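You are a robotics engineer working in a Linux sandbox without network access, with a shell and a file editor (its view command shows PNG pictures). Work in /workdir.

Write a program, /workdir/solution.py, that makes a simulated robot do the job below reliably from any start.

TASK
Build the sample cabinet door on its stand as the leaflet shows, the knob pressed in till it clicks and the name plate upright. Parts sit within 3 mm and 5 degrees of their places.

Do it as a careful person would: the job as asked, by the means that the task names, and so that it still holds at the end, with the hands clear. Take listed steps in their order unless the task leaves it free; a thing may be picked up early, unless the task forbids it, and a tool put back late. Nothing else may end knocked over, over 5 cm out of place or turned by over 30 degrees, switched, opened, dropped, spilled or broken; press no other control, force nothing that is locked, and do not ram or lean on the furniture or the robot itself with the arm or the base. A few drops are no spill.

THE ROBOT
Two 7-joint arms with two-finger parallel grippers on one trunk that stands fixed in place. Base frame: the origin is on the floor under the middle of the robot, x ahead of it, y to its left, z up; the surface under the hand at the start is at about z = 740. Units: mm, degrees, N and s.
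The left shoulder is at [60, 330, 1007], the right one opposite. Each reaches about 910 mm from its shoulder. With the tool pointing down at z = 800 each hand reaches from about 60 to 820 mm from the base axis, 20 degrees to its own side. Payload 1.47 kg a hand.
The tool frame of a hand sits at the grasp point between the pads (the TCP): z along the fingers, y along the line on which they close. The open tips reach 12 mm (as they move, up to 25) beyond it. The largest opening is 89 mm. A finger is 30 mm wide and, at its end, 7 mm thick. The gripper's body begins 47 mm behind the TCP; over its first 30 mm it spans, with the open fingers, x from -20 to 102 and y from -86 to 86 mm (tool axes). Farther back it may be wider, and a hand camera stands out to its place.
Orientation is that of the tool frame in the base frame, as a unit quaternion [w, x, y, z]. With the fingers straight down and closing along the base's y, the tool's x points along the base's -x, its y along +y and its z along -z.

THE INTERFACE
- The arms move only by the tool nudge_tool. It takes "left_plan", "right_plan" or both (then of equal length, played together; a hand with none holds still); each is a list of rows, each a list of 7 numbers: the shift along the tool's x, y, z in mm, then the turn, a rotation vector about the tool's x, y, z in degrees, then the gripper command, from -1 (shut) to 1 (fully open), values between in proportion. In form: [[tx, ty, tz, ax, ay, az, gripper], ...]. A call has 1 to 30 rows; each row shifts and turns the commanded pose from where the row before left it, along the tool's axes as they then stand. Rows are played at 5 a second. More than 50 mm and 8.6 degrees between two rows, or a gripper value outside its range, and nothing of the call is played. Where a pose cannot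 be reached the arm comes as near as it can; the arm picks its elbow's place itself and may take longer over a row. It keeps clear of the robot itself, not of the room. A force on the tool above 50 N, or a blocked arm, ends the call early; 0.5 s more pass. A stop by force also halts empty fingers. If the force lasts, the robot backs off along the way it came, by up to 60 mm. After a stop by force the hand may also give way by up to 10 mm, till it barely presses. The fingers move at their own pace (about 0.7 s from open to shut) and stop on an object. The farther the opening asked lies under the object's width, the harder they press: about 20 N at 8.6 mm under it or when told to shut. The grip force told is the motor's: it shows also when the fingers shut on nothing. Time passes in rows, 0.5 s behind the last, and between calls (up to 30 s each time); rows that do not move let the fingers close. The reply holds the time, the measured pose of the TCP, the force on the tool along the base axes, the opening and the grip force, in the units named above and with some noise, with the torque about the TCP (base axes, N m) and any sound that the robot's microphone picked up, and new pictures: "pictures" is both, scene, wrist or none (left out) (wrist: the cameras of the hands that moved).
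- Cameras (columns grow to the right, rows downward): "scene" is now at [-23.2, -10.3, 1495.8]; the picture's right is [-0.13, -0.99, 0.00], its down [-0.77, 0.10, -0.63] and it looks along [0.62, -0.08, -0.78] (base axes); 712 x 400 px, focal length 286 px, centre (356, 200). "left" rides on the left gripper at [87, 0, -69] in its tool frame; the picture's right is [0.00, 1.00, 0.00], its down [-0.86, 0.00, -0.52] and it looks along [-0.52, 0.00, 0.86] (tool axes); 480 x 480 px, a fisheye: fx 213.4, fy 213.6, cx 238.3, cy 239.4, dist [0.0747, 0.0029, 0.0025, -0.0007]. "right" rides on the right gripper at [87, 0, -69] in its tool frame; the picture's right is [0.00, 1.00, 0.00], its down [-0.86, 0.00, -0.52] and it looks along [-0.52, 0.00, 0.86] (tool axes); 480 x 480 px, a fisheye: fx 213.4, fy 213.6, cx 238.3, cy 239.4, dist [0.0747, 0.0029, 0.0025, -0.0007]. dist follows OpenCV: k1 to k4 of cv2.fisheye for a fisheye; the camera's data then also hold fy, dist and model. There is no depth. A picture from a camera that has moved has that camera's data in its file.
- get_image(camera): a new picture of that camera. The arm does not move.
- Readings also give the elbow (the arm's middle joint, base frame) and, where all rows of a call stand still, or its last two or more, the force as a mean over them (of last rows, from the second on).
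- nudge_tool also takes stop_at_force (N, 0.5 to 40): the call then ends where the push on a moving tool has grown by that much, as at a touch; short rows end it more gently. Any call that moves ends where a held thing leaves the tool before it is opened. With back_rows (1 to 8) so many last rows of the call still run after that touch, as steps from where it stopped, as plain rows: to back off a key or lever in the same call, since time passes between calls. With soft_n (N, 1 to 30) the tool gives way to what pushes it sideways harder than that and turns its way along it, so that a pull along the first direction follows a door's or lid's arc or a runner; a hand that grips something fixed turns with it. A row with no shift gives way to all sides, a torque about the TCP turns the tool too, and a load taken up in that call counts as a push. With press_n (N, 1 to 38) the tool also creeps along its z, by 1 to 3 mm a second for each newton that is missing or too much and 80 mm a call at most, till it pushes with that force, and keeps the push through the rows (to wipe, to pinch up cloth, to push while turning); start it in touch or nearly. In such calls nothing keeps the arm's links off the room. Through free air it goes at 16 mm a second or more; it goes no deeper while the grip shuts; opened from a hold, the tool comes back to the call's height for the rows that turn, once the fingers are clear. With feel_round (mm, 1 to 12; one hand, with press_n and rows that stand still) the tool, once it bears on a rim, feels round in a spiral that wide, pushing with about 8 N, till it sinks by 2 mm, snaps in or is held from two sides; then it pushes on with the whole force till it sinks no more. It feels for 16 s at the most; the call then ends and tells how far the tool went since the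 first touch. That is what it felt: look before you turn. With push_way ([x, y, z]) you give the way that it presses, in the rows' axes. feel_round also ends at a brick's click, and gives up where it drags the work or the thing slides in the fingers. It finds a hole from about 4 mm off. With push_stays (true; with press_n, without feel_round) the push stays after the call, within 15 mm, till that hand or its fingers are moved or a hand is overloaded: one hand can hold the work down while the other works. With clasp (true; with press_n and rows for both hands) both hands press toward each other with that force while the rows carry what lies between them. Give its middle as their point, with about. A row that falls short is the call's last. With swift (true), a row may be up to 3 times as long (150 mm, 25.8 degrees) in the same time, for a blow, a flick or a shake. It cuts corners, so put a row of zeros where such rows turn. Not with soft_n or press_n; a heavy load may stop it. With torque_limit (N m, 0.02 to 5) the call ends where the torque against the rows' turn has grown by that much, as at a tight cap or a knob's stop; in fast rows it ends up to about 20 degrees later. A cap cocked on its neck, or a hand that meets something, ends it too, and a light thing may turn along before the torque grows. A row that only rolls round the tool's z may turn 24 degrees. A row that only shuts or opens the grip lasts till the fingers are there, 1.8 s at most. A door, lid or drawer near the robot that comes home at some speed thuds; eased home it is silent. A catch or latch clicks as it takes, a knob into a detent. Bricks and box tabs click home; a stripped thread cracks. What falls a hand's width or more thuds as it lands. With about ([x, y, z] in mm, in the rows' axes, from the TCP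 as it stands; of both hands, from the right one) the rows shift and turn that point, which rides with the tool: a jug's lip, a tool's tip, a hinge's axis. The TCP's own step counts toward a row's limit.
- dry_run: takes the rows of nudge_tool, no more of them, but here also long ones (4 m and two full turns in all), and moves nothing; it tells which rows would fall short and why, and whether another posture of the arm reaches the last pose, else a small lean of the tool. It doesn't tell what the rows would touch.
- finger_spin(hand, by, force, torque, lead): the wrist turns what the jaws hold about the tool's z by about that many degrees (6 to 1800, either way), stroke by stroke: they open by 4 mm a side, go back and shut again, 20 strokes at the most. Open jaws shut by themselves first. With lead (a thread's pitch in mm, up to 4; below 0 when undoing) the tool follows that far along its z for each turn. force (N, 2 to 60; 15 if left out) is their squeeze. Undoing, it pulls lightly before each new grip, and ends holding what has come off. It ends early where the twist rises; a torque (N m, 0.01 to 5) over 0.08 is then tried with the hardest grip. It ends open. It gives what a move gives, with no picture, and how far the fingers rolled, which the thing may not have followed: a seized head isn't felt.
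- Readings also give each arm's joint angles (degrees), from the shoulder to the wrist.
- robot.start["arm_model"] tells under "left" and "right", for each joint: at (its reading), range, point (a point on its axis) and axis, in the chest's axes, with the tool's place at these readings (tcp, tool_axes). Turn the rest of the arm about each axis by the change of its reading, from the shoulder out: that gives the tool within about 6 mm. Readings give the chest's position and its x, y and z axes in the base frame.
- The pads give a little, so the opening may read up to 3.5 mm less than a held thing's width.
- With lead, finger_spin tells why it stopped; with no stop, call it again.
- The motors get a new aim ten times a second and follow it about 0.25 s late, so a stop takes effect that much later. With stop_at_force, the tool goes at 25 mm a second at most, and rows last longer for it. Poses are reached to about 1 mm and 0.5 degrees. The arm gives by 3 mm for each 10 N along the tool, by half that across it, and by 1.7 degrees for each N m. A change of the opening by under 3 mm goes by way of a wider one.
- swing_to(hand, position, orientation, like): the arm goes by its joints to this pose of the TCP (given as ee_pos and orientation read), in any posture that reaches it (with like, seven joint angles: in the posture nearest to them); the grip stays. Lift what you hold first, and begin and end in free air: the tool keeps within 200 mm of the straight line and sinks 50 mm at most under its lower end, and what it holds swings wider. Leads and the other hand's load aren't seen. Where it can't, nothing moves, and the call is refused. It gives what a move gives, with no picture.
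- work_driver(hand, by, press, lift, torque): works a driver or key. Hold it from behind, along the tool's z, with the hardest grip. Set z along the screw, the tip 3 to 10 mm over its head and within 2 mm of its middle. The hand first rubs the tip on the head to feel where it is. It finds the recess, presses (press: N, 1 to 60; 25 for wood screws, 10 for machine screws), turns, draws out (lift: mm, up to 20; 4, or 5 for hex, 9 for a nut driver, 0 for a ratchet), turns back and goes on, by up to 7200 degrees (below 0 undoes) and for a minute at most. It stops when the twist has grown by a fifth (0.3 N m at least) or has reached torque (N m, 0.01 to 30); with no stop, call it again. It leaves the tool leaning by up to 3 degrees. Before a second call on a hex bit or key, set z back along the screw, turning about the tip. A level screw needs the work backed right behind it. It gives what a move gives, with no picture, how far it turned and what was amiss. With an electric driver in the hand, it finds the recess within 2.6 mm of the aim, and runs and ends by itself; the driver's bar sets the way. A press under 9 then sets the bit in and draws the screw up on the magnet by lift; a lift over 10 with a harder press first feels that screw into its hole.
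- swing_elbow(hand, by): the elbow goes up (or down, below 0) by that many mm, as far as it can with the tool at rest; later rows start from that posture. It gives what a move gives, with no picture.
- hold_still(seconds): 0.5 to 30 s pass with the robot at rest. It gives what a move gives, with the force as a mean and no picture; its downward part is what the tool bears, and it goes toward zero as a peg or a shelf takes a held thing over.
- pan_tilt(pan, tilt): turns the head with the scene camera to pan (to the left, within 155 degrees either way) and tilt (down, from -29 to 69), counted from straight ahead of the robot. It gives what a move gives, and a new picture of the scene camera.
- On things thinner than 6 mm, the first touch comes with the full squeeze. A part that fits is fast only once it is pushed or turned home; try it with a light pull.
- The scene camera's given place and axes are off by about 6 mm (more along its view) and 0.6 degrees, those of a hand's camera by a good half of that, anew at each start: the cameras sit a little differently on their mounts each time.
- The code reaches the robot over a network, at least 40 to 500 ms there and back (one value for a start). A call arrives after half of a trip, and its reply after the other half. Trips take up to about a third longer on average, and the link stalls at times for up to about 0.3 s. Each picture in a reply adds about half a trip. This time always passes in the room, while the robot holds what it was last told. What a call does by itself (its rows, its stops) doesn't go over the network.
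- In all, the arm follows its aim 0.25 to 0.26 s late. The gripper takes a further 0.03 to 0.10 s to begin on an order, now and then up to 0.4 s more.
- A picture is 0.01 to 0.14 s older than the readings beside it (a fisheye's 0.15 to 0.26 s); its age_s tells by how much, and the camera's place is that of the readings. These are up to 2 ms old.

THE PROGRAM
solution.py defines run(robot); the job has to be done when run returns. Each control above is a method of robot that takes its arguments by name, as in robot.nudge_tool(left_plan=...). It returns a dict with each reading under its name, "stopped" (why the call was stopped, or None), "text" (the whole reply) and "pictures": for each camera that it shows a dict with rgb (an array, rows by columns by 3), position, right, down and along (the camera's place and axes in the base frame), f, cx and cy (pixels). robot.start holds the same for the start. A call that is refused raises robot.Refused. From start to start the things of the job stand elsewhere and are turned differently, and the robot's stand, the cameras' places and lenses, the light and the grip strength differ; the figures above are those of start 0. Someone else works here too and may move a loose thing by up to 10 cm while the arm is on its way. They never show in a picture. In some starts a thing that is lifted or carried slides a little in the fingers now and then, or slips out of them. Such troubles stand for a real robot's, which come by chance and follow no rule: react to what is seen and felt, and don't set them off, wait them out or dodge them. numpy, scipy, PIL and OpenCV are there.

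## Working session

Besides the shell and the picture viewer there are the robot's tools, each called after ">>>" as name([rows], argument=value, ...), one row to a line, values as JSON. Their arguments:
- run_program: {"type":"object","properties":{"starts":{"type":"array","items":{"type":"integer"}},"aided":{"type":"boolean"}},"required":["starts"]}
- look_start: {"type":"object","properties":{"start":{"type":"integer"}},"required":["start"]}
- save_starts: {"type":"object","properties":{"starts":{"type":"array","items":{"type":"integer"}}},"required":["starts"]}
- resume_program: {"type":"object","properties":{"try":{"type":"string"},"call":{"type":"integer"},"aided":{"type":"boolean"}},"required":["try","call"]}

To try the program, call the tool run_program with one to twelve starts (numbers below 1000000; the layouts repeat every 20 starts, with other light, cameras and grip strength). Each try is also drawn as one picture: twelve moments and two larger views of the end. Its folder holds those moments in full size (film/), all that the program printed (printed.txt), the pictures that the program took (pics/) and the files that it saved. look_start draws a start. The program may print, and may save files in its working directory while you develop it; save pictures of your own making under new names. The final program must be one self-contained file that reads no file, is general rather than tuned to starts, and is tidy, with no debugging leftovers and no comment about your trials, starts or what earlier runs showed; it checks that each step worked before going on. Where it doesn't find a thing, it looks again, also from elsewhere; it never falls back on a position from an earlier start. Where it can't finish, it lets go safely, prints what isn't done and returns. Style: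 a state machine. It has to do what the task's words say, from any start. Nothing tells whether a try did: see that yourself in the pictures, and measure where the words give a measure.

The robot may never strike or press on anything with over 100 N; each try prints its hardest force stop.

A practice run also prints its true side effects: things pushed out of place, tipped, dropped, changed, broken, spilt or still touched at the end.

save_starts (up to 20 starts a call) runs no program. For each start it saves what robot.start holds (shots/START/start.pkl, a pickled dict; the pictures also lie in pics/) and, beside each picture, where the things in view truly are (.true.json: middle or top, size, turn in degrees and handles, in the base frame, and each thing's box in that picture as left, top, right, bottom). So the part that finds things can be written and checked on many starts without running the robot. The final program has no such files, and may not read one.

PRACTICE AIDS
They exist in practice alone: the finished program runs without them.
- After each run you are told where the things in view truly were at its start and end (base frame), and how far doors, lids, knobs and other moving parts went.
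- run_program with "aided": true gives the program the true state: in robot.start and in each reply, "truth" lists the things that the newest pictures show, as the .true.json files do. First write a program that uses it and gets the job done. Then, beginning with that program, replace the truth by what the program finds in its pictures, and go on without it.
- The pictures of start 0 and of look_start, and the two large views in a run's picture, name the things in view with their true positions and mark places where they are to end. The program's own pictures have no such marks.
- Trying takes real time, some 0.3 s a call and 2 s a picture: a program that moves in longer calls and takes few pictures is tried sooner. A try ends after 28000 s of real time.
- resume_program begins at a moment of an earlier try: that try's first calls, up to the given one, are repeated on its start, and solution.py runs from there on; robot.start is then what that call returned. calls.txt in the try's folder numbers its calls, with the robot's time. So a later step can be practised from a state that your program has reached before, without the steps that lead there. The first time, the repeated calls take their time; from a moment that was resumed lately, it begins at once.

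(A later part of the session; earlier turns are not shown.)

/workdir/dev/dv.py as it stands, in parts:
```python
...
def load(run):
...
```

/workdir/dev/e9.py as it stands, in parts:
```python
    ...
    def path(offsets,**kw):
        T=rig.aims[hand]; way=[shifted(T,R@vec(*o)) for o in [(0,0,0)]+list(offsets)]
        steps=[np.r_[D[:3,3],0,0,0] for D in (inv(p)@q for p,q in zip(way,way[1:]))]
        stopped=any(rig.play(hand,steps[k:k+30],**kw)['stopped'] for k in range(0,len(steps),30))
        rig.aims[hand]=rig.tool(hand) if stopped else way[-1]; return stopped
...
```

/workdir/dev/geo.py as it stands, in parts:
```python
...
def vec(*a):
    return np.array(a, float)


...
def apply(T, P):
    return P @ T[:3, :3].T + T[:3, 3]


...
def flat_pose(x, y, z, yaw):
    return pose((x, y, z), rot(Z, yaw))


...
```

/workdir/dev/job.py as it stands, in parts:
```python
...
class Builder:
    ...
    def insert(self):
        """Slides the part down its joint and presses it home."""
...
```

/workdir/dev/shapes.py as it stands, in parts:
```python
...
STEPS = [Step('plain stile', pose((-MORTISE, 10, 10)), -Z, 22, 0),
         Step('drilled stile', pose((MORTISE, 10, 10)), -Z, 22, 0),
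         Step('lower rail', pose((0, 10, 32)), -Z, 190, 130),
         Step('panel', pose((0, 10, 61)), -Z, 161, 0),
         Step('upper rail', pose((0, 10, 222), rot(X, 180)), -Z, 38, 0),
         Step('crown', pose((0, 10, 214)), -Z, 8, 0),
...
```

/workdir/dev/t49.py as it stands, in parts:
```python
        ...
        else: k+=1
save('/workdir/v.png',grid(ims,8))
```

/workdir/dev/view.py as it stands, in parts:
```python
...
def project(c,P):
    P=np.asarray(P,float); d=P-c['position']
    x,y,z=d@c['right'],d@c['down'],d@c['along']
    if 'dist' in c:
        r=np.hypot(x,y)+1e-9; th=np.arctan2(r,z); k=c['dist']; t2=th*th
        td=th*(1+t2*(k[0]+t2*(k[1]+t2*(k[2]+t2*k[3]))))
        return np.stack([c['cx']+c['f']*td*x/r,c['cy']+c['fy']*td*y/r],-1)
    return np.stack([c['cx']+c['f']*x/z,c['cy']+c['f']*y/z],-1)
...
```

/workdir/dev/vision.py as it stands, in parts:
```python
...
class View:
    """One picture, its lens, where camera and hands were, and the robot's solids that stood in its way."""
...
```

>>> run_program(starts=[200,201,202,203,204,205,206,207,208,209,210,211])

```text
start 200: the program ran to its end; ended at 763 s after 480 calls; force stops 0; side effects: none; picture: runs/049_start200/film.png
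truly, at the start (base frame, mm): sample stand middle [575.0, -127.0, 756.0], turned -87.0 degrees; plain stile middle [635.0, 47.0, 854.0], turned -94.0 degrees; drilled stile middle [587.0, 117.0, 854.0], turned -94.0 degrees; door rail middle [469.0, -364.0, 759.0], turned 89.0 degrees; door rail middle [444.0, -54.0, 759.0], turned -96.0 degrees; door panel middle [651.0, -362.0, 814.0], turned -88.0 degrees; crown moulding middle [371.0, -55.0, 751.0], turned 96.0 degrees; name plate middle [576.0, -365.0, 773.0], turned -88.0 degrees; square knob middle [698.0, 2.0, 758.0], turned 64.0 degrees; stile holder middle [579.0, 84.0, 755.0], turned -94.0 degrees; slate strip middle [576.0, 237.0, 746.0], turned -87.0 degrees; amber strip middle [626.0, 237.0, 746.0], turned -94.0 degrees; panel holder middle [616.0, -363.0, 754.0], turned -88.0 degrees; pearl strip middle [676.0, 237.0, 746.0], turned -88.0 degrees; black strip middle [591.0, 377.0, 746.0], turned -88.0 degrees; copper strip middle [651.0, 377.0, 746.0], turned -89.0 degrees
truly, at the end (base frame, mm): sample stand middle [575.0, -127.0, 756.0], turned -87.0 degrees; plain stile middle [581.0, -50.0, 856.0], turned -87.0 degrees; drilled stile middle [588.0, -202.0, 856.0], turned -88.0 degrees; door rail middle [585.0, -126.0, 791.0], turned 93.0 degrees; door rail middle [584.0, -126.0, 943.0], turned -87.0 degrees; door panel middle [585.0, -125.0, 867.0], turned -87.0 degrees; crown moulding middle [585.0, -126.0, 964.0], turned 92.0 degrees; name plate middle [533.0, -128.0, 775.0], turned -87.0 degrees; square knob middle [571.0, -208.0, 917.0], turned -88.0 degrees
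name plate: the part sticks in its joint
The door is built.

start 201: the program ran to its end; ended at 667 s after 459 calls; force stops 0; side effects: none; picture: runs/049_start201/film.png
truly, at the start (base frame, mm): sample stand middle [348.0, 147.0, 756.0], turned -98.0 degrees; plain stile middle [595.0, 36.0, 854.0], turned -102.0 degrees; drilled stile middle [556.0, 111.0, 854.0], turned -102.0 degrees; door rail middle [300.0, -314.0, 759.0], turned 0.0 degrees; door rail middle [390.0, -75.0, 759.0], turned -92.0 degrees; door panel middle [578.0, -307.0, 814.0], turned -108.0 degrees; crown moulding middle [295.0, -149.0, 751.0], turned -95.0 degrees; name plate middle [507.0, -284.0, 773.0], turned -108.0 degrees; square knob middle [512.0, -92.0, 758.0], turned 103.0 degrees; slate strip middle [476.0, 237.0, 746.0], turned -87.0 degrees; amber strip middle [526.0, 237.0, 746.0], turned -94.0 degrees; stile holder middle [545.0, 80.0, 755.0], turned -102.0 degrees; pearl strip middle [576.0, 237.0, 746.0], turned -88.0 degrees; black strip middle [491.0, 377.0, 746.0], turned -88.0 degrees; square stone tile middle [641.0, 237.0, 746.0], turned -96.0 degrees; copper strip middle [551.0, 377.0, 746.0], turned -89.0 degrees
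truly, at the end (base frame, mm): sample stand middle [348.0, 147.0, 756.0], turned -98.0 degrees; plain stile middle [368.0, 221.0, 856.0], turned -97.0 degrees; drilled stile middle [348.0, 70.0, 856.0], turned -98.0 degrees; door rail middle [358.0, 146.0, 791.0], turned -98.0 degrees; door rail middle [358.0, 145.0, 943.0], turned -97.0 degrees; door panel middle [358.0, 144.0, 867.0], turned -98.0 degrees; crown moulding middle [358.0, 145.0, 964.0], turned -98.0 degrees; name plate middle [306.0, 153.0, 775.0], turned -98.0 degrees; square knob middle [330.0, 67.0, 917.0], turned -37.0 degrees; wick cup middle [516.0, -486.0, 769.0], turned -90.0 degrees; black strip middle [491.0, 377.0, 746.0], turned -88.0 degrees
The door is built.

start 202: the program ran to its end; ended at 721 s after 441 calls; force stops 0; side effects: none; picture: runs/049_start202/film.png
truly, at the start (base frame, mm): sample stand middle [498.0, -82.0, 756.0], turned -91.0 degrees; plain stile middle [578.0, 124.0, 854.0], turned -96.0 degrees; drilled stile middle [532.0, 195.0, 854.0], turned -96.0 degrees; door rail middle [362.0, -290.0, 759.0], turned -84.0 degrees; door rail middle [351.0, -45.0, 759.0], turned -75.0 degrees; door panel middle [524.0, -297.0, 814.0], turned -84.0 degrees; crown moulding middle [276.0, -142.0, 751.0], turned -92.0 degrees; name plate middle [450.0, -305.0, 773.0], turned -84.0 degrees; square knob middle [397.0, 183.0, 758.0], turned 136.0 degrees; panel holder middle [489.0, -300.0, 754.0], turned -84.0 degrees; stile holder middle [523.0, 163.0, 755.0], turned -96.0 degrees; slate strip middle [476.0, 287.0, 746.0], turned -87.0 degrees; amber strip middle [526.0, 287.0, 746.0], turned -94.0 degrees; wick cup middle [516.0, -436.0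, 769.0], turned -90.0 degrees; pearl strip middle [576.0, 287.0, 746.0], turned -88.0 degrees; basil pot middle [621.0, -436.0, 791.0], turned -90.0 degrees
truly, at the end (base frame, mm): sample stand middle [498.0, -82.0, 756.0], turned -91.0 degrees; plain stile middle [510.0, -6.0, 856.0], turned -91.0 degrees; drilled stile middle [506.0, -158.0, 856.0], turned -91.0 degrees; door rail middle [508.0, -81.0, 791.0], turned -91.0 degrees; door rail middle [508.0, -81.0, 943.0], turned -91.0 degrees; door panel middle [508.0, -82.0, 867.0], turned -91.0 degrees; crown moulding middle [508.0, -81.0, 964.0], turned -91.0 degrees; name plate middle [456.0, -81.0, 775.0], turned -91.0 degrees; square knob middle [489.0, -163.0, 917.0], turned -91.0 degrees; wick cup middle [516.0, -436.0, 769.0], turned -90.0 degrees; black strip middle [491.0, 427.0, 746.0], turned -88.0 degrees; wick cup middle [516.0, -518.0, 769.0], turned -90.0 degrees
The door is built.

start 203: the program ran to its end; ended at 771 s after 498 calls; force stops 0; side effects: none; picture: runs/049_start203/film.png
truly, at the start (base frame, mm): sample stand middle [479.0, -129.0, 756.0], turned -99.0 degrees; plain stile middle [603.0, 66.0, 854.0], turned -91.0 degrees; drilled stile middle [552.0, 133.0, 854.0], turned -91.0 degrees; door rail middle [289.0, 45.0, 759.0], turned 103.0 degrees; door rail middle [365.0, -83.0, 759.0], turned -88.0 degrees; door panel middle [488.0, -356.0, 814.0], turned -96.0 degrees; crown moulding middle [274.0, -172.0, 751.0], turned 106.0 degrees; name plate middle [413.0, -349.0, 773.0], turned -96.0 degrees; square knob middle [392.0, 49.0, 758.0], turned -84.0 degrees; stile holder middle [546.0, 100.0, 755.0], turned -91.0 degrees; slate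 strip middle [476.0, 237.0, 746.0], turned -87.0 degrees; amber strip middle [526.0, 237.0, 746.0], turned -94.0 degrees; panel holder middle [453.0, -353.0, 754.0], turned -96.0 degrees; pearl strip middle [576.0, 237.0, 746.0], turned -88.0 degrees; square stone tile middle [641.0, 237.0, 746.0], turned -96.0 degrees; black strip middle [491.0, 377.0, 746.0], turned -88.0 degrees
truly, at the end (base frame, mm): sample stand middle [479.0, -129.0, 756.0], turned -99.0 degrees; plain stile middle [501.0, -55.0, 856.0], turned -99.0 degrees; drilled stile middle [477.0, -206.0, 856.0], turned -99.0 degrees; door rail middle [489.0, -130.0, 791.0], turned 81.0 degrees; door rail middle [489.0, -130.0, 943.0], turned -99.0 degrees; door panel middle [490.0, -129.0, 867.0], turned -99.0 degrees; crown moulding middle [489.0, -130.0, 965.0], turned 81.0 degrees; name plate middle [438.0, -122.0, 775.0], turned -99.0 degrees; square knob middle [459.0, -208.0, 917.0], turned 81.0 degrees; panel holder middle [453.0, -353.0, 754.0], turned -96.0 degrees; wick cup middle [516.0, -486.0, 769.0], turned -90.0 degrees; black strip middle [491.0, 377.0, 746.0], turned -88.0 degrees
The door is built.

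start 204: the program ran to its end; ended at 658 s after 486 calls; force stops 0; side effects: none; picture: runs/049_start204/film.png
truly, at the start (base frame, mm): sample stand middle [531.0, -161.0, 756.0], turned -91.0 degrees; plain stile middle [625.0, 30.0, 854.0], turned -85.0 degrees; drilled stile middle [567.0, 91.0, 854.0], turned -85.0 degrees; door rail middle [420.0, 72.0, 759.0], turned 99.0 degrees; door rail middle [409.0, -131.0, 759.0], turned -95.0 degrees; door panel middle [527.0, -399.0, 814.0], turned -92.0 degrees; crown moulding middle [336.0, -300.0, 751.0], turned -89.0 degrees; name plate middle [452.0, -396.0, 773.0], turned -92.0 degrees; square knob middle [428.0, -262.0, 758.0], turned -160.0 degrees; stile holder middle [565.0, 58.0, 755.0], turned -85.0 degrees; slate strip middle [526.0, 187.0, 746.0], turned -87.0 degrees; amber strip middle [576.0, 187.0, 746.0], turned -94.0 degrees; pearl strip middle [626.0, 187.0, 746.0], turned -88.0 degrees; square stone tile middle [691.0, 187.0, 746.0], turned -96.0 degrees; black strip middle [541.0, 327.0, 746.0], turned -88.0 degrees; panel holder middle [492.0, -398.0, 754.0], turned -92.0 degrees
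truly, at the end (base frame, mm): sample stand middle [531.0, -161.0, 756.0], turned -91.0 degrees; plain stile middle [543.0, -85.0, 856.0], turned -91.0 degrees; drilled stile middle [540.0, -237.0, 856.0], turned -91.0 degrees; door rail middle [542.0, -161.0, 791.0], turned 89.0 degrees; door rail middle [541.0, -161.0, 943.0], turned -91.0 degrees; door panel middle [541.0, -162.0, 867.0], turned -91.0 degrees; crown moulding middle [542.0, -161.0, 964.0], turned -91.0 degrees; name plate middle [489.0, -161.0, 775.0], turned -91.0 degrees; square knob middle [523.0, -242.0, 917.0], turned 89.0 degrees; panel holder middle [491.0, -398.0, 754.0], turned -92.0 degrees
crown: the part has been moved
The door is built.

start 205: the program ran to its end; ended at 683 s after 498 calls; force stops 0; side effects: none; picture: runs/049_start205/film.png
truly, at the start (base frame, mm): sample stand middle [525.0, -122.0, 756.0], turned 100.0 degrees; plain stile middle [558.0, 87.0, 854.0], turned -90.0 degrees; drilled stile middle [505.0, 153.0, 854.0], turned -90.0 degrees; door rail middle [333.0, -301.0, 759.0], turned 77.0 degrees; door rail middle [367.0, -105.0, 759.0], turned -93.0 degrees; door panel middle [594.0, -350.0, 814.0], turned -78.0 degrees; crown moulding middle [261.0, -116.0, 751.0], turned -92.0 degrees; name plate middle [520.0, -366.0, 773.0], turned -78.0 degrees; square knob middle [361.0, -2.0, 758.0], turned -137.0 degrees; stile holder middle [500.0, 120.0, 755.0], turned -90.0 degrees; panel holder middle [559.0, -357.0, 754.0], turned -78.0 degrees; slate strip middle [476.0, 237.0, 746.0], turned -87.0 degrees; amber strip middle [526.0, 237.0, 746.0], turned -94.0 degrees; pearl strip middle [576.0, 237.0, 746.0], turned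 -88.0 degrees; wick cup middle [516.0, -486.0, 769.0], turned -90.0 degrees; leaflet middle [789.0, -114.0, 873.0], turned -95.0 degrees
truly, at the end (base frame, mm): sample stand middle [525.0, -122.0, 756.0], turned 100.0 degrees; plain stile middle [528.0, -198.0, 856.0], turned 100.0 degrees; drilled stile middle [502.0, -48.0, 856.0], turned 99.0 degrees; door rail middle [515.0, -123.0, 791.0], turned 100.0 degrees; door rail middle [515.0, -123.0, 943.0], turned -80.0 degrees; door panel middle [515.0, -122.0, 867.0], turned -80.0 degrees; crown moulding middle [515.0, -123.0, 964.0], turned -80.0 degrees; name plate middle [566.0, -114.0, 775.0], turned 100.0 degrees; square knob middle [519.0, -41.0, 917.0], turned 99.0 degrees; wick cup middle [516.0, -486.0, 769.0], turned -90.0 degrees; black strip middle [491.0, 377.0, 746.0], turned -88.0 degrees
The door is built.

start 206: the program ran to its end; ended at 812 s after 526 calls; force stops 0; side effects: none; picture: runs/049_start206/film.png
truly, at the start (base frame, mm): 
truly, at the end (base frame, mm): sample stand middle [531.0, -37.0, 756.0], turned -94.0 degrees; plain stile middle [546.0, 38.0, 856.0], turned -94.0 degrees; drilled stile middle [535.0, -113.0, 856.0], turned -94.0 degrees; door rail middle [541.0, -37.0, 791.0], turned 86.0 degrees; door rail middle [541.0, -37.0, 943.0], turned -94.0 degrees; door panel middle [541.0, -37.0, 867.0], turned -94.0 degrees; crown moulding middle [541.0, -38.0, 964.0], turned 86.0 degrees; name plate middle [489.0, -33.0, 775.0], turned -94.0 degrees; square knob middle [517.0, -117.0, 917.0], turned 118.0 degrees
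knob: the part is not where it was
The door is built.

start 207: the program ran to its end; ended at 830 s after 525 calls; force stops 0; side effects: none; picture: runs/049_start207/film.png
truly, at the start (base frame, mm): sample stand middle [541.0, -93.0, 756.0], turned 91.0 degrees; plain stile middle [641.0, 98.0, 854.0], turned -100.0 degrees; drilled stile middle [601.0, 173.0, 854.0], turned -100.0 degrees; door rail middle [379.0, 170.0, 759.0], turned -171.0 degrees; door rail middle [423.0, -33.0, 759.0], turned -87.0 degrees; door panel middle [465.0, -307.0, 814.0], turned -87.0 degrees; crown moulding middle [291.0, -146.0, 751.0], turned -85.0 degrees; name plate middle [390.0, -311.0, 773.0], turned -87.0 degrees; square knob middle [333.0, 88.0, 758.0], turned 120.0 degrees; panel holder middle [430.0, -309.0, 754.0], turned -87.0 degrees; slate strip middle [526.0, 287.0, 746.0], turned -87.0 degrees; stile holder middle [590.0, 141.0, 755.0], turned -100.0 degrees; amber strip middle [576.0, 287.0, 746.0], turned -94.0 degrees; wick cup middle [566.0, -436.0, 769.0], turned -90.0 degrees; pearl strip middle [626.0, 287.0, 746.0], turned -88.0 degrees; black strip middle [541.0, 427.0, 746.0], turned -88.0 degrees
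truly, at the end (base frame, mm): sample stand middle [541.0, -93.0, 756.0], turned 91.0 degrees; plain stile middle [532.0, -169.0, 856.0], turned 91.0 degrees; drilled stile middle [530.0, -17.0, 856.0], turned 91.0 degrees; door rail middle [531.0, -93.0, 791.0], turned -89.0 degrees; door rail middle [531.0, -93.0, 943.0], turned -89.0 degrees; door panel middle [531.0, -94.0, 867.0], turned -89.0 degrees; crown moulding middle [531.0, -93.0, 964.0], turned -89.0 degrees; square knob middle [547.0, -12.0, 917.0], turned -87.0 degrees; panel holder middle [430.0, -309.0, 754.0], turned -87.0 degrees
The door is built.

start 208: the program ran to its end; ended at 638 s after 472 calls; force stops 0; side effects: none; picture: runs/049_start208/film.png
truly, at the start (base frame, mm): sample stand middle [523.0, -32.0, 756.0], turned -91.0 degrees; plain stile middle [562.0, 146.0, 854.0], turned -103.0 degrees; drilled stile middle [525.0, 222.0, 854.0], turned -103.0 degrees; door rail middle [412.0, -265.0, 759.0], turned 8.0 degrees; door rail middle [411.0, 1.0, 759.0], turned -91.0 degrees; door panel middle [597.0, -268.0, 814.0], turned -91.0 degrees; crown moulding middle [314.0, -49.0, 751.0], turned 77.0 degrees; name plate middle [522.0, -267.0, 773.0], turned -91.0 degrees; square knob middle [664.0, -44.0, 758.0], turned -9.0 degrees; panel holder middle [562.0, -267.0, 754.0], turned -91.0 degrees; wick cup middle [566.0, -386.0, 769.0], turned -90.0 degrees; stile holder middle [513.0, 191.0, 755.0], turned -103.0 degrees; basil pot middle [671.0, -386.0, 791.0], turned -90.0 degrees; wick cup middle [566.0, -468.0, 769.0], turned -90.0 degrees; slate strip middle [526.0, 337.0, 746.0], turned -87.0 degrees; chives pot middle [671.0, -468.0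, 793.0], turned -10.0 degrees
truly, at the end (base frame, mm): sample stand middle [523.0, -32.0, 756.0], turned -91.0 degrees; plain stile middle [534.0, 44.0, 856.0], turned -90.0 degrees; drilled stile middle [532.0, -108.0, 856.0], turned -91.0 degrees; door rail middle [533.0, -32.0, 791.0], turned -91.0 degrees; door rail middle [533.0, -32.0, 943.0], turned -90.0 degrees; door panel middle [533.0, -33.0, 867.0], turned -91.0 degrees; crown moulding middle [533.0, -33.0, 964.0], turned 89.0 degrees; name plate middle [481.0, -32.0, 775.0], turned -91.0 degrees; square knob middle [515.0, -113.0, 917.0], turned 89.0 degrees
The door is built.

start 209: the program ran to its end; ended at 771 s after 490 calls; force stops 0; side effects: none; picture: runs/049_start209/film.png
truly, at the start (base frame, mm): sample stand middle [539.0, -229.0, 756.0], turned 90.0 degrees; plain stile middle [650.0, -36.0, 854.0], turned -98.0 degrees; drilled stile middle [607.0, 37.0, 854.0], turned -98.0 degrees; door rail middle [433.0, -436.0, 759.0], turned -85.0 degrees; door rail middle [426.0, -145.0, 759.0], turned -92.0 degrees; door panel middle [616.0, -463.0, 814.0], turned -97.0 degrees; crown moulding middle [345.0, -243.0, 751.0], turned -97.0 degrees; name plate middle [542.0, -454.0, 773.0], turned -97.0 degrees; square knob middle [656.0, -182.0, 758.0], turned 88.0 degrees; slate strip middle [526.0, 137.0, 746.0], turned -87.0 degrees; stile holder middle [597.0, 5.0, 755.0], turned -98.0 degrees; amber strip middle [576.0, 137.0, 746.0], turned -94.0 degrees; wick cup middle [566.0, -668.0, 769.0], turned -90.0 degrees; wick cup middle [566.0, -750.0, 769.0], turned -90.0 degrees; pearl strip middle [626.0, 137.0, 746.0], turned -88.0 degrees; wick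 cup middle [566.0, -586.0, 769.0], turned -90.0 degrees
truly, at the end (base frame, mm): sample stand middle [539.0, -229.0, 756.0], turned 90.0 degrees; plain stile middle [530.0, -305.0, 856.0], turned 90.0 degrees; drilled stile middle [529.0, -153.0, 856.0], turned 90.0 degrees; door rail middle [529.0, -230.0, 791.0], turned -90.0 degrees; door rail middle [529.0, -229.0, 943.0], turned -90.0 degrees; door panel middle [529.0, -229.0, 867.0], turned -90.0 degrees; crown moulding middle [530.0, -230.0, 964.0], turned -89.0 degrees; square knob middle [546.0, -148.0, 917.0], turned -119.0 degrees
The door is built.

start 210: the program ran to its end; ended at 927 s after 514 calls; force stops 0; side effects: none; picture: runs/049_start210/film.png
truly, at the start (base frame, mm): sample stand middle [469.0, -124.0, 756.0], turned -94.0 degrees; plain stile middle [534.0, 57.0, 854.0], turned -98.0 degrees; drilled stile middle [491.0, 129.0, 854.0], turned -98.0 degrees; door rail middle [414.0, -364.0, 759.0], turned -109.0 degrees; door rail middle [364.0, -96.0, 759.0], turned -96.0 degrees; door panel middle [584.0, -343.0, 814.0], turned -87.0 degrees; crown moulding middle [304.0, -155.0, 751.0], turned -88.0 degrees; name plate middle [509.0, -348.0, 773.0], turned -87.0 degrees; square knob middle [280.0, 37.0, 758.0], turned -29.0 degrees; stile holder middle [481.0, 97.0, 755.0], turned -98.0 degrees; slate strip middle [476.0, 237.0, 746.0], turned -87.0 degrees; amber strip middle [526.0, 237.0, 746.0], turned -94.0 degrees; pearl strip middle [576.0, 237.0, 746.0], turned -88.0 degrees; square stone tile middle [641.0, 237.0, 746.0], turned -96.0 degrees; panel holder middle [549.0, -345.0, 754.0], turned -87.0 degrees; black strip middle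 [491.0, 377.0, 746.0], turned -88.0 degrees
truly, at the end (base frame, mm): sample stand middle [469.0, -124.0, 756.0], turned -94.0 degrees; plain stile middle [484.0, -48.0, 856.0], turned -93.0 degrees; drilled stile middle [474.0, -200.0, 856.0], turned -94.0 degrees; door rail middle [479.0, -124.0, 791.0], turned -94.0 degrees; door rail middle [479.0, -124.0, 943.0], turned -94.0 degrees; door panel middle [479.0, -124.0, 867.0], turned -94.0 degrees; crown moulding middle [479.0, -125.0, 964.0], turned -94.0 degrees; name plate middle [427.0, -121.0, 775.0], turned -93.0 degrees; square knob middle [457.0, -204.0, 917.0], turned 79.0 degrees; wick cup middle [516.0, -486.0, 769.0], turned -90.0 degrees; black strip middle [491.0, 377.0, 746.0], turned -88.0 degrees
knob: the part is not where it was
The door is built.

start 211: the program ran to its end; ended at 757 s after 500 calls; force stops 0; side effects: none; picture: runs/049_start211/film.png
truly, at the start (base frame, mm): sample stand middle [538.0, -181.0, 756.0], turned -91.0 degrees; plain stile middle [653.0, -2.0, 854.0], turned -89.0 degrees; drilled stile middle [599.0, 63.0, 854.0], turned -89.0 degrees; door rail middle [419.0, -10.0, 759.0], turned 3.0 degrees; door rail middle [418.0, -116.0, 759.0], turned -89.0 degrees; door panel middle [566.0, -411.0, 814.0], turned -90.0 degrees; crown moulding middle [328.0, -193.0, 751.0], turned -87.0 degrees; name plate middle [491.0, -410.0, 773.0], turned -90.0 degrees; square knob middle [467.0, 134.0, 750.0], turned 37.0 degrees; panel holder middle [531.0, -410.0, 754.0], turned -90.0 degrees; amber strip middle [471.0, 202.0, 746.0], turned -83.0 degrees; slate strip middle [526.0, 187.0, 746.0], turned -87.0 degrees; stile holder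 middle [595.0, 30.0, 755.0], turned -89.0 degrees; wick cup middle [566.0, -536.0, 769.0], turned -90.0 degrees; pearl strip middle [626.0, 187.0, 746.0], turned -88.0 degrees; black strip middle [541.0, 327.0, 746.0], turned -88.0 degrees
truly, at the end (base frame, mm): sample stand middle [538.0, -181.0, 756.0], turned -91.0 degrees; plain stile middle [548.0, -105.0, 856.0], turned -90.0 degrees; drilled stile middle [546.0, -257.0, 856.0], turned -91.0 degrees; door rail middle [548.0, -181.0, 791.0], turned -91.0 degrees; door rail middle [548.0, -181.0, 943.0], turned -91.0 degrees; door panel middle [548.0, -181.0, 867.0], turned -91.0 degrees; crown moulding middle [548.0, -181.0, 965.0], turned -91.0 degrees; name plate middle [495.0, -180.0, 775.0], turned -91.0 degrees; square knob middle [529.0, -262.0, 917.0], turned 89.0 degrees
The door is built.
```

```bash
cd /workdir; ls runs/049_start207 runs/049_start207/film | head -40; ls runs/049_start207/pics | tail -8; grep -c "click\|snap" runs/049_start2*/calls.txt; tail -3 runs/049_start207/calls.txt | cut -c1-200
```

```text
runs/049_start207:
calls.txt
film
film.png
pics
printed.txt
solution.py

runs/049_start207/film:
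00_0s.png
01_40s.png
02_82s.png
03_173s.png
04_261s.png
05_338s.png
06_429s.png
07_502s.png
08_573s.png
09_643s.png
10_760s.png
11_830s.png
544_scene.json
544_scene.png
548_right.json
548_right.png
550_scene.json
550_scene.png
561_right.json
561_right.png
runs/049_start200/calls.txt:0
runs/049_start201/calls.txt:0
runs/049_start202/calls.txt:0
runs/049_start203/calls.txt:0
runs/049_start204/calls.txt:0
runs/049_start205/calls.txt:0
runs/049_start206/calls.txt:0
runs/049_start207/calls.txt:0
runs/049_start208/calls.txt:0
runs/049_start209/calls.txt:0
runs/049_start210/calls.txt:0
runs/049_start211/calls.txt:0
521 825.5 s swing_to
522 827.5 s swing_to
523 829.4 s swing_to
```

View /workdir/runs/049_start207/film.png

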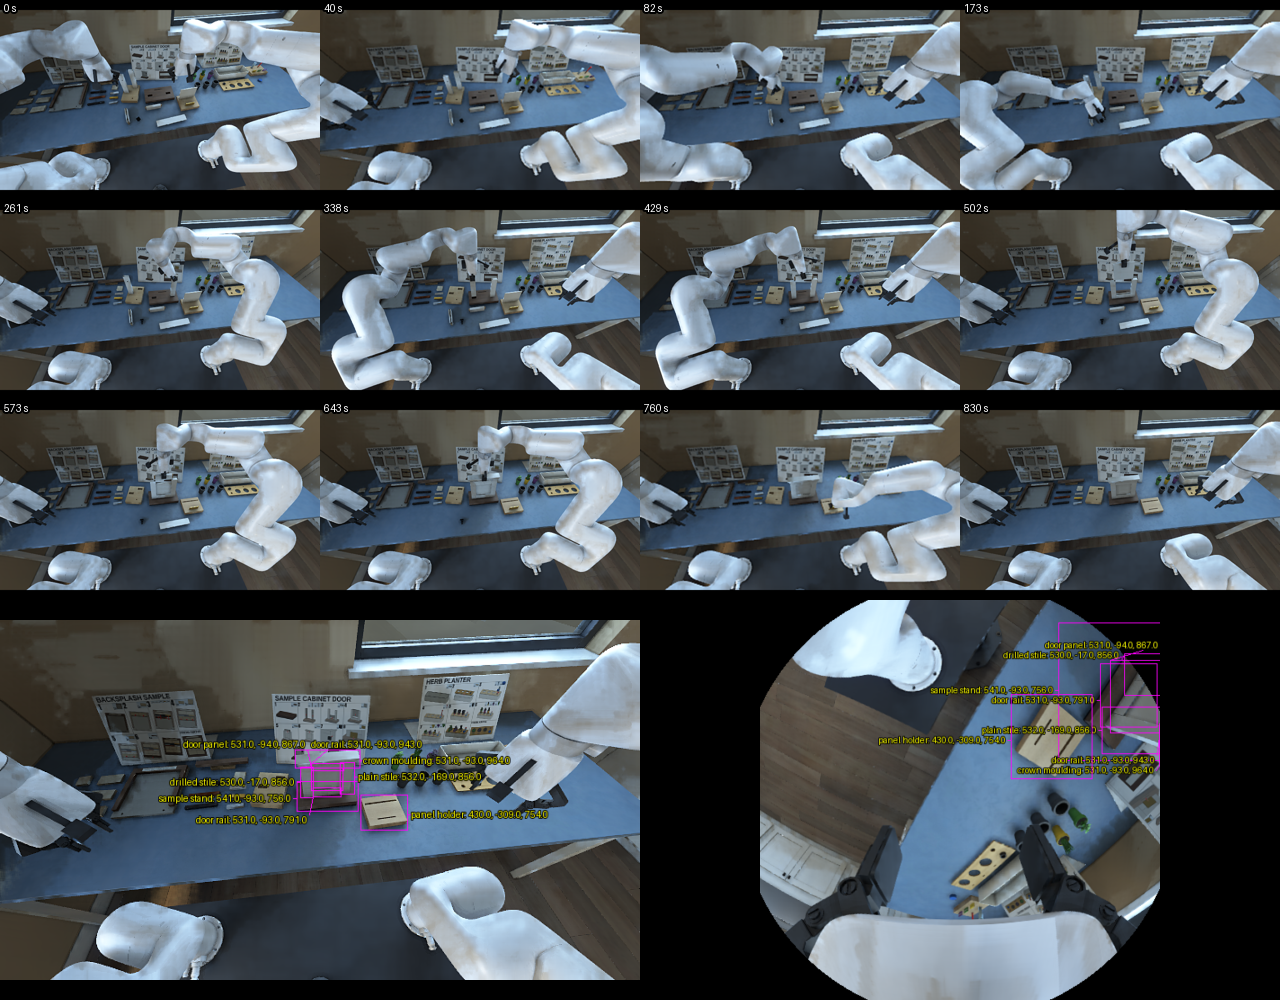

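```bash
cd /workdir/dev; export OMP_NUM_THREADS=1; cat ../runs/049_start207/pics/561_right.json; cat > chk.py <<'E'
import sys,glob,json,cv2,numpy as np
sys.path.insert(0,'/workdir/dev/old'); from final_049 import *
ST={0:(575,-127,-87),1:(348,147,-98),2:(498,-82,-91),3:(479,-129,-99),4:(531,-161,-91),5:(525,-122,100),6:(531,-37,-94),7:(541,-93,91),8:(523,-32,-91),9:(539,-229,90),10:(469,-124,-94),11:(538,-181,-91)}
if len(sys.argv)>2: ST.update(eval(sys.argv[2]))
ims=[]
for d in sorted(glob.glob('/workdir/runs/%s_*'%sys.argv[1])):
    n=int(d.split('start')[1]); f=[p for p in sorted(glob.glob(d+'/pics/*.png'),key=lambda p:int(p.split('/')[-1].split('_')[0])) if 'scene' not in p][-1]
    data=json.load(open(f[:-3]+'json')); data['rgb']=cv2.imread(f)
    v=View(data,np.zeros(6),{},None); x,y,a=ST[n%20]; S=flat_pose(x,y,740,a)@STEPS[-1].seat
    c=v.project(apply(S,vec(0,0,36))); z=2.0; M=np.float32([[z,0,160-z*c[0]],[0,z,120-z*c[1]]]); im=cv2.warpAffine(data['rgb'],M,(320,240),flags=cv2.INTER_CUBIC)
    for p in ((-35,0,50),(35,0,50),(-35,0,22),(35,0,22)):
        cv2.drawMarker(im,tuple((M@np.r_[v.project(apply(S,vec(*p))),1]).round().astype(int).tolist()),(0,0,255),0,8)
    cv2.putText(im,str(n),(4,16),0,0.55,(0,255,255)); ims.append(im)
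while len(ims)%4: ims.append(ims[0]*0)
cv2.imwrite('/workdir/v.png',np.vstack([np.hstack(ims[i:i+4]) for i in range(0,len(ims),4)]))
E
python3 chk.py 049
```

```text
{"position": [711.8, -88.6, 886.1], "right": [0.0179, -0.9999, -0.0004], "down": [-0.6212, -0.0115, 0.7835], "along": [-0.7834, -0.0138, -0.6213], "f": 213.4, "cx": 238.3, "cy": 239.4, "fy": 213.6, "dist": [0.0747, 0.0029, 0.0025, -0.0007], "model": "fisheye", "age_s": 0.249}
```

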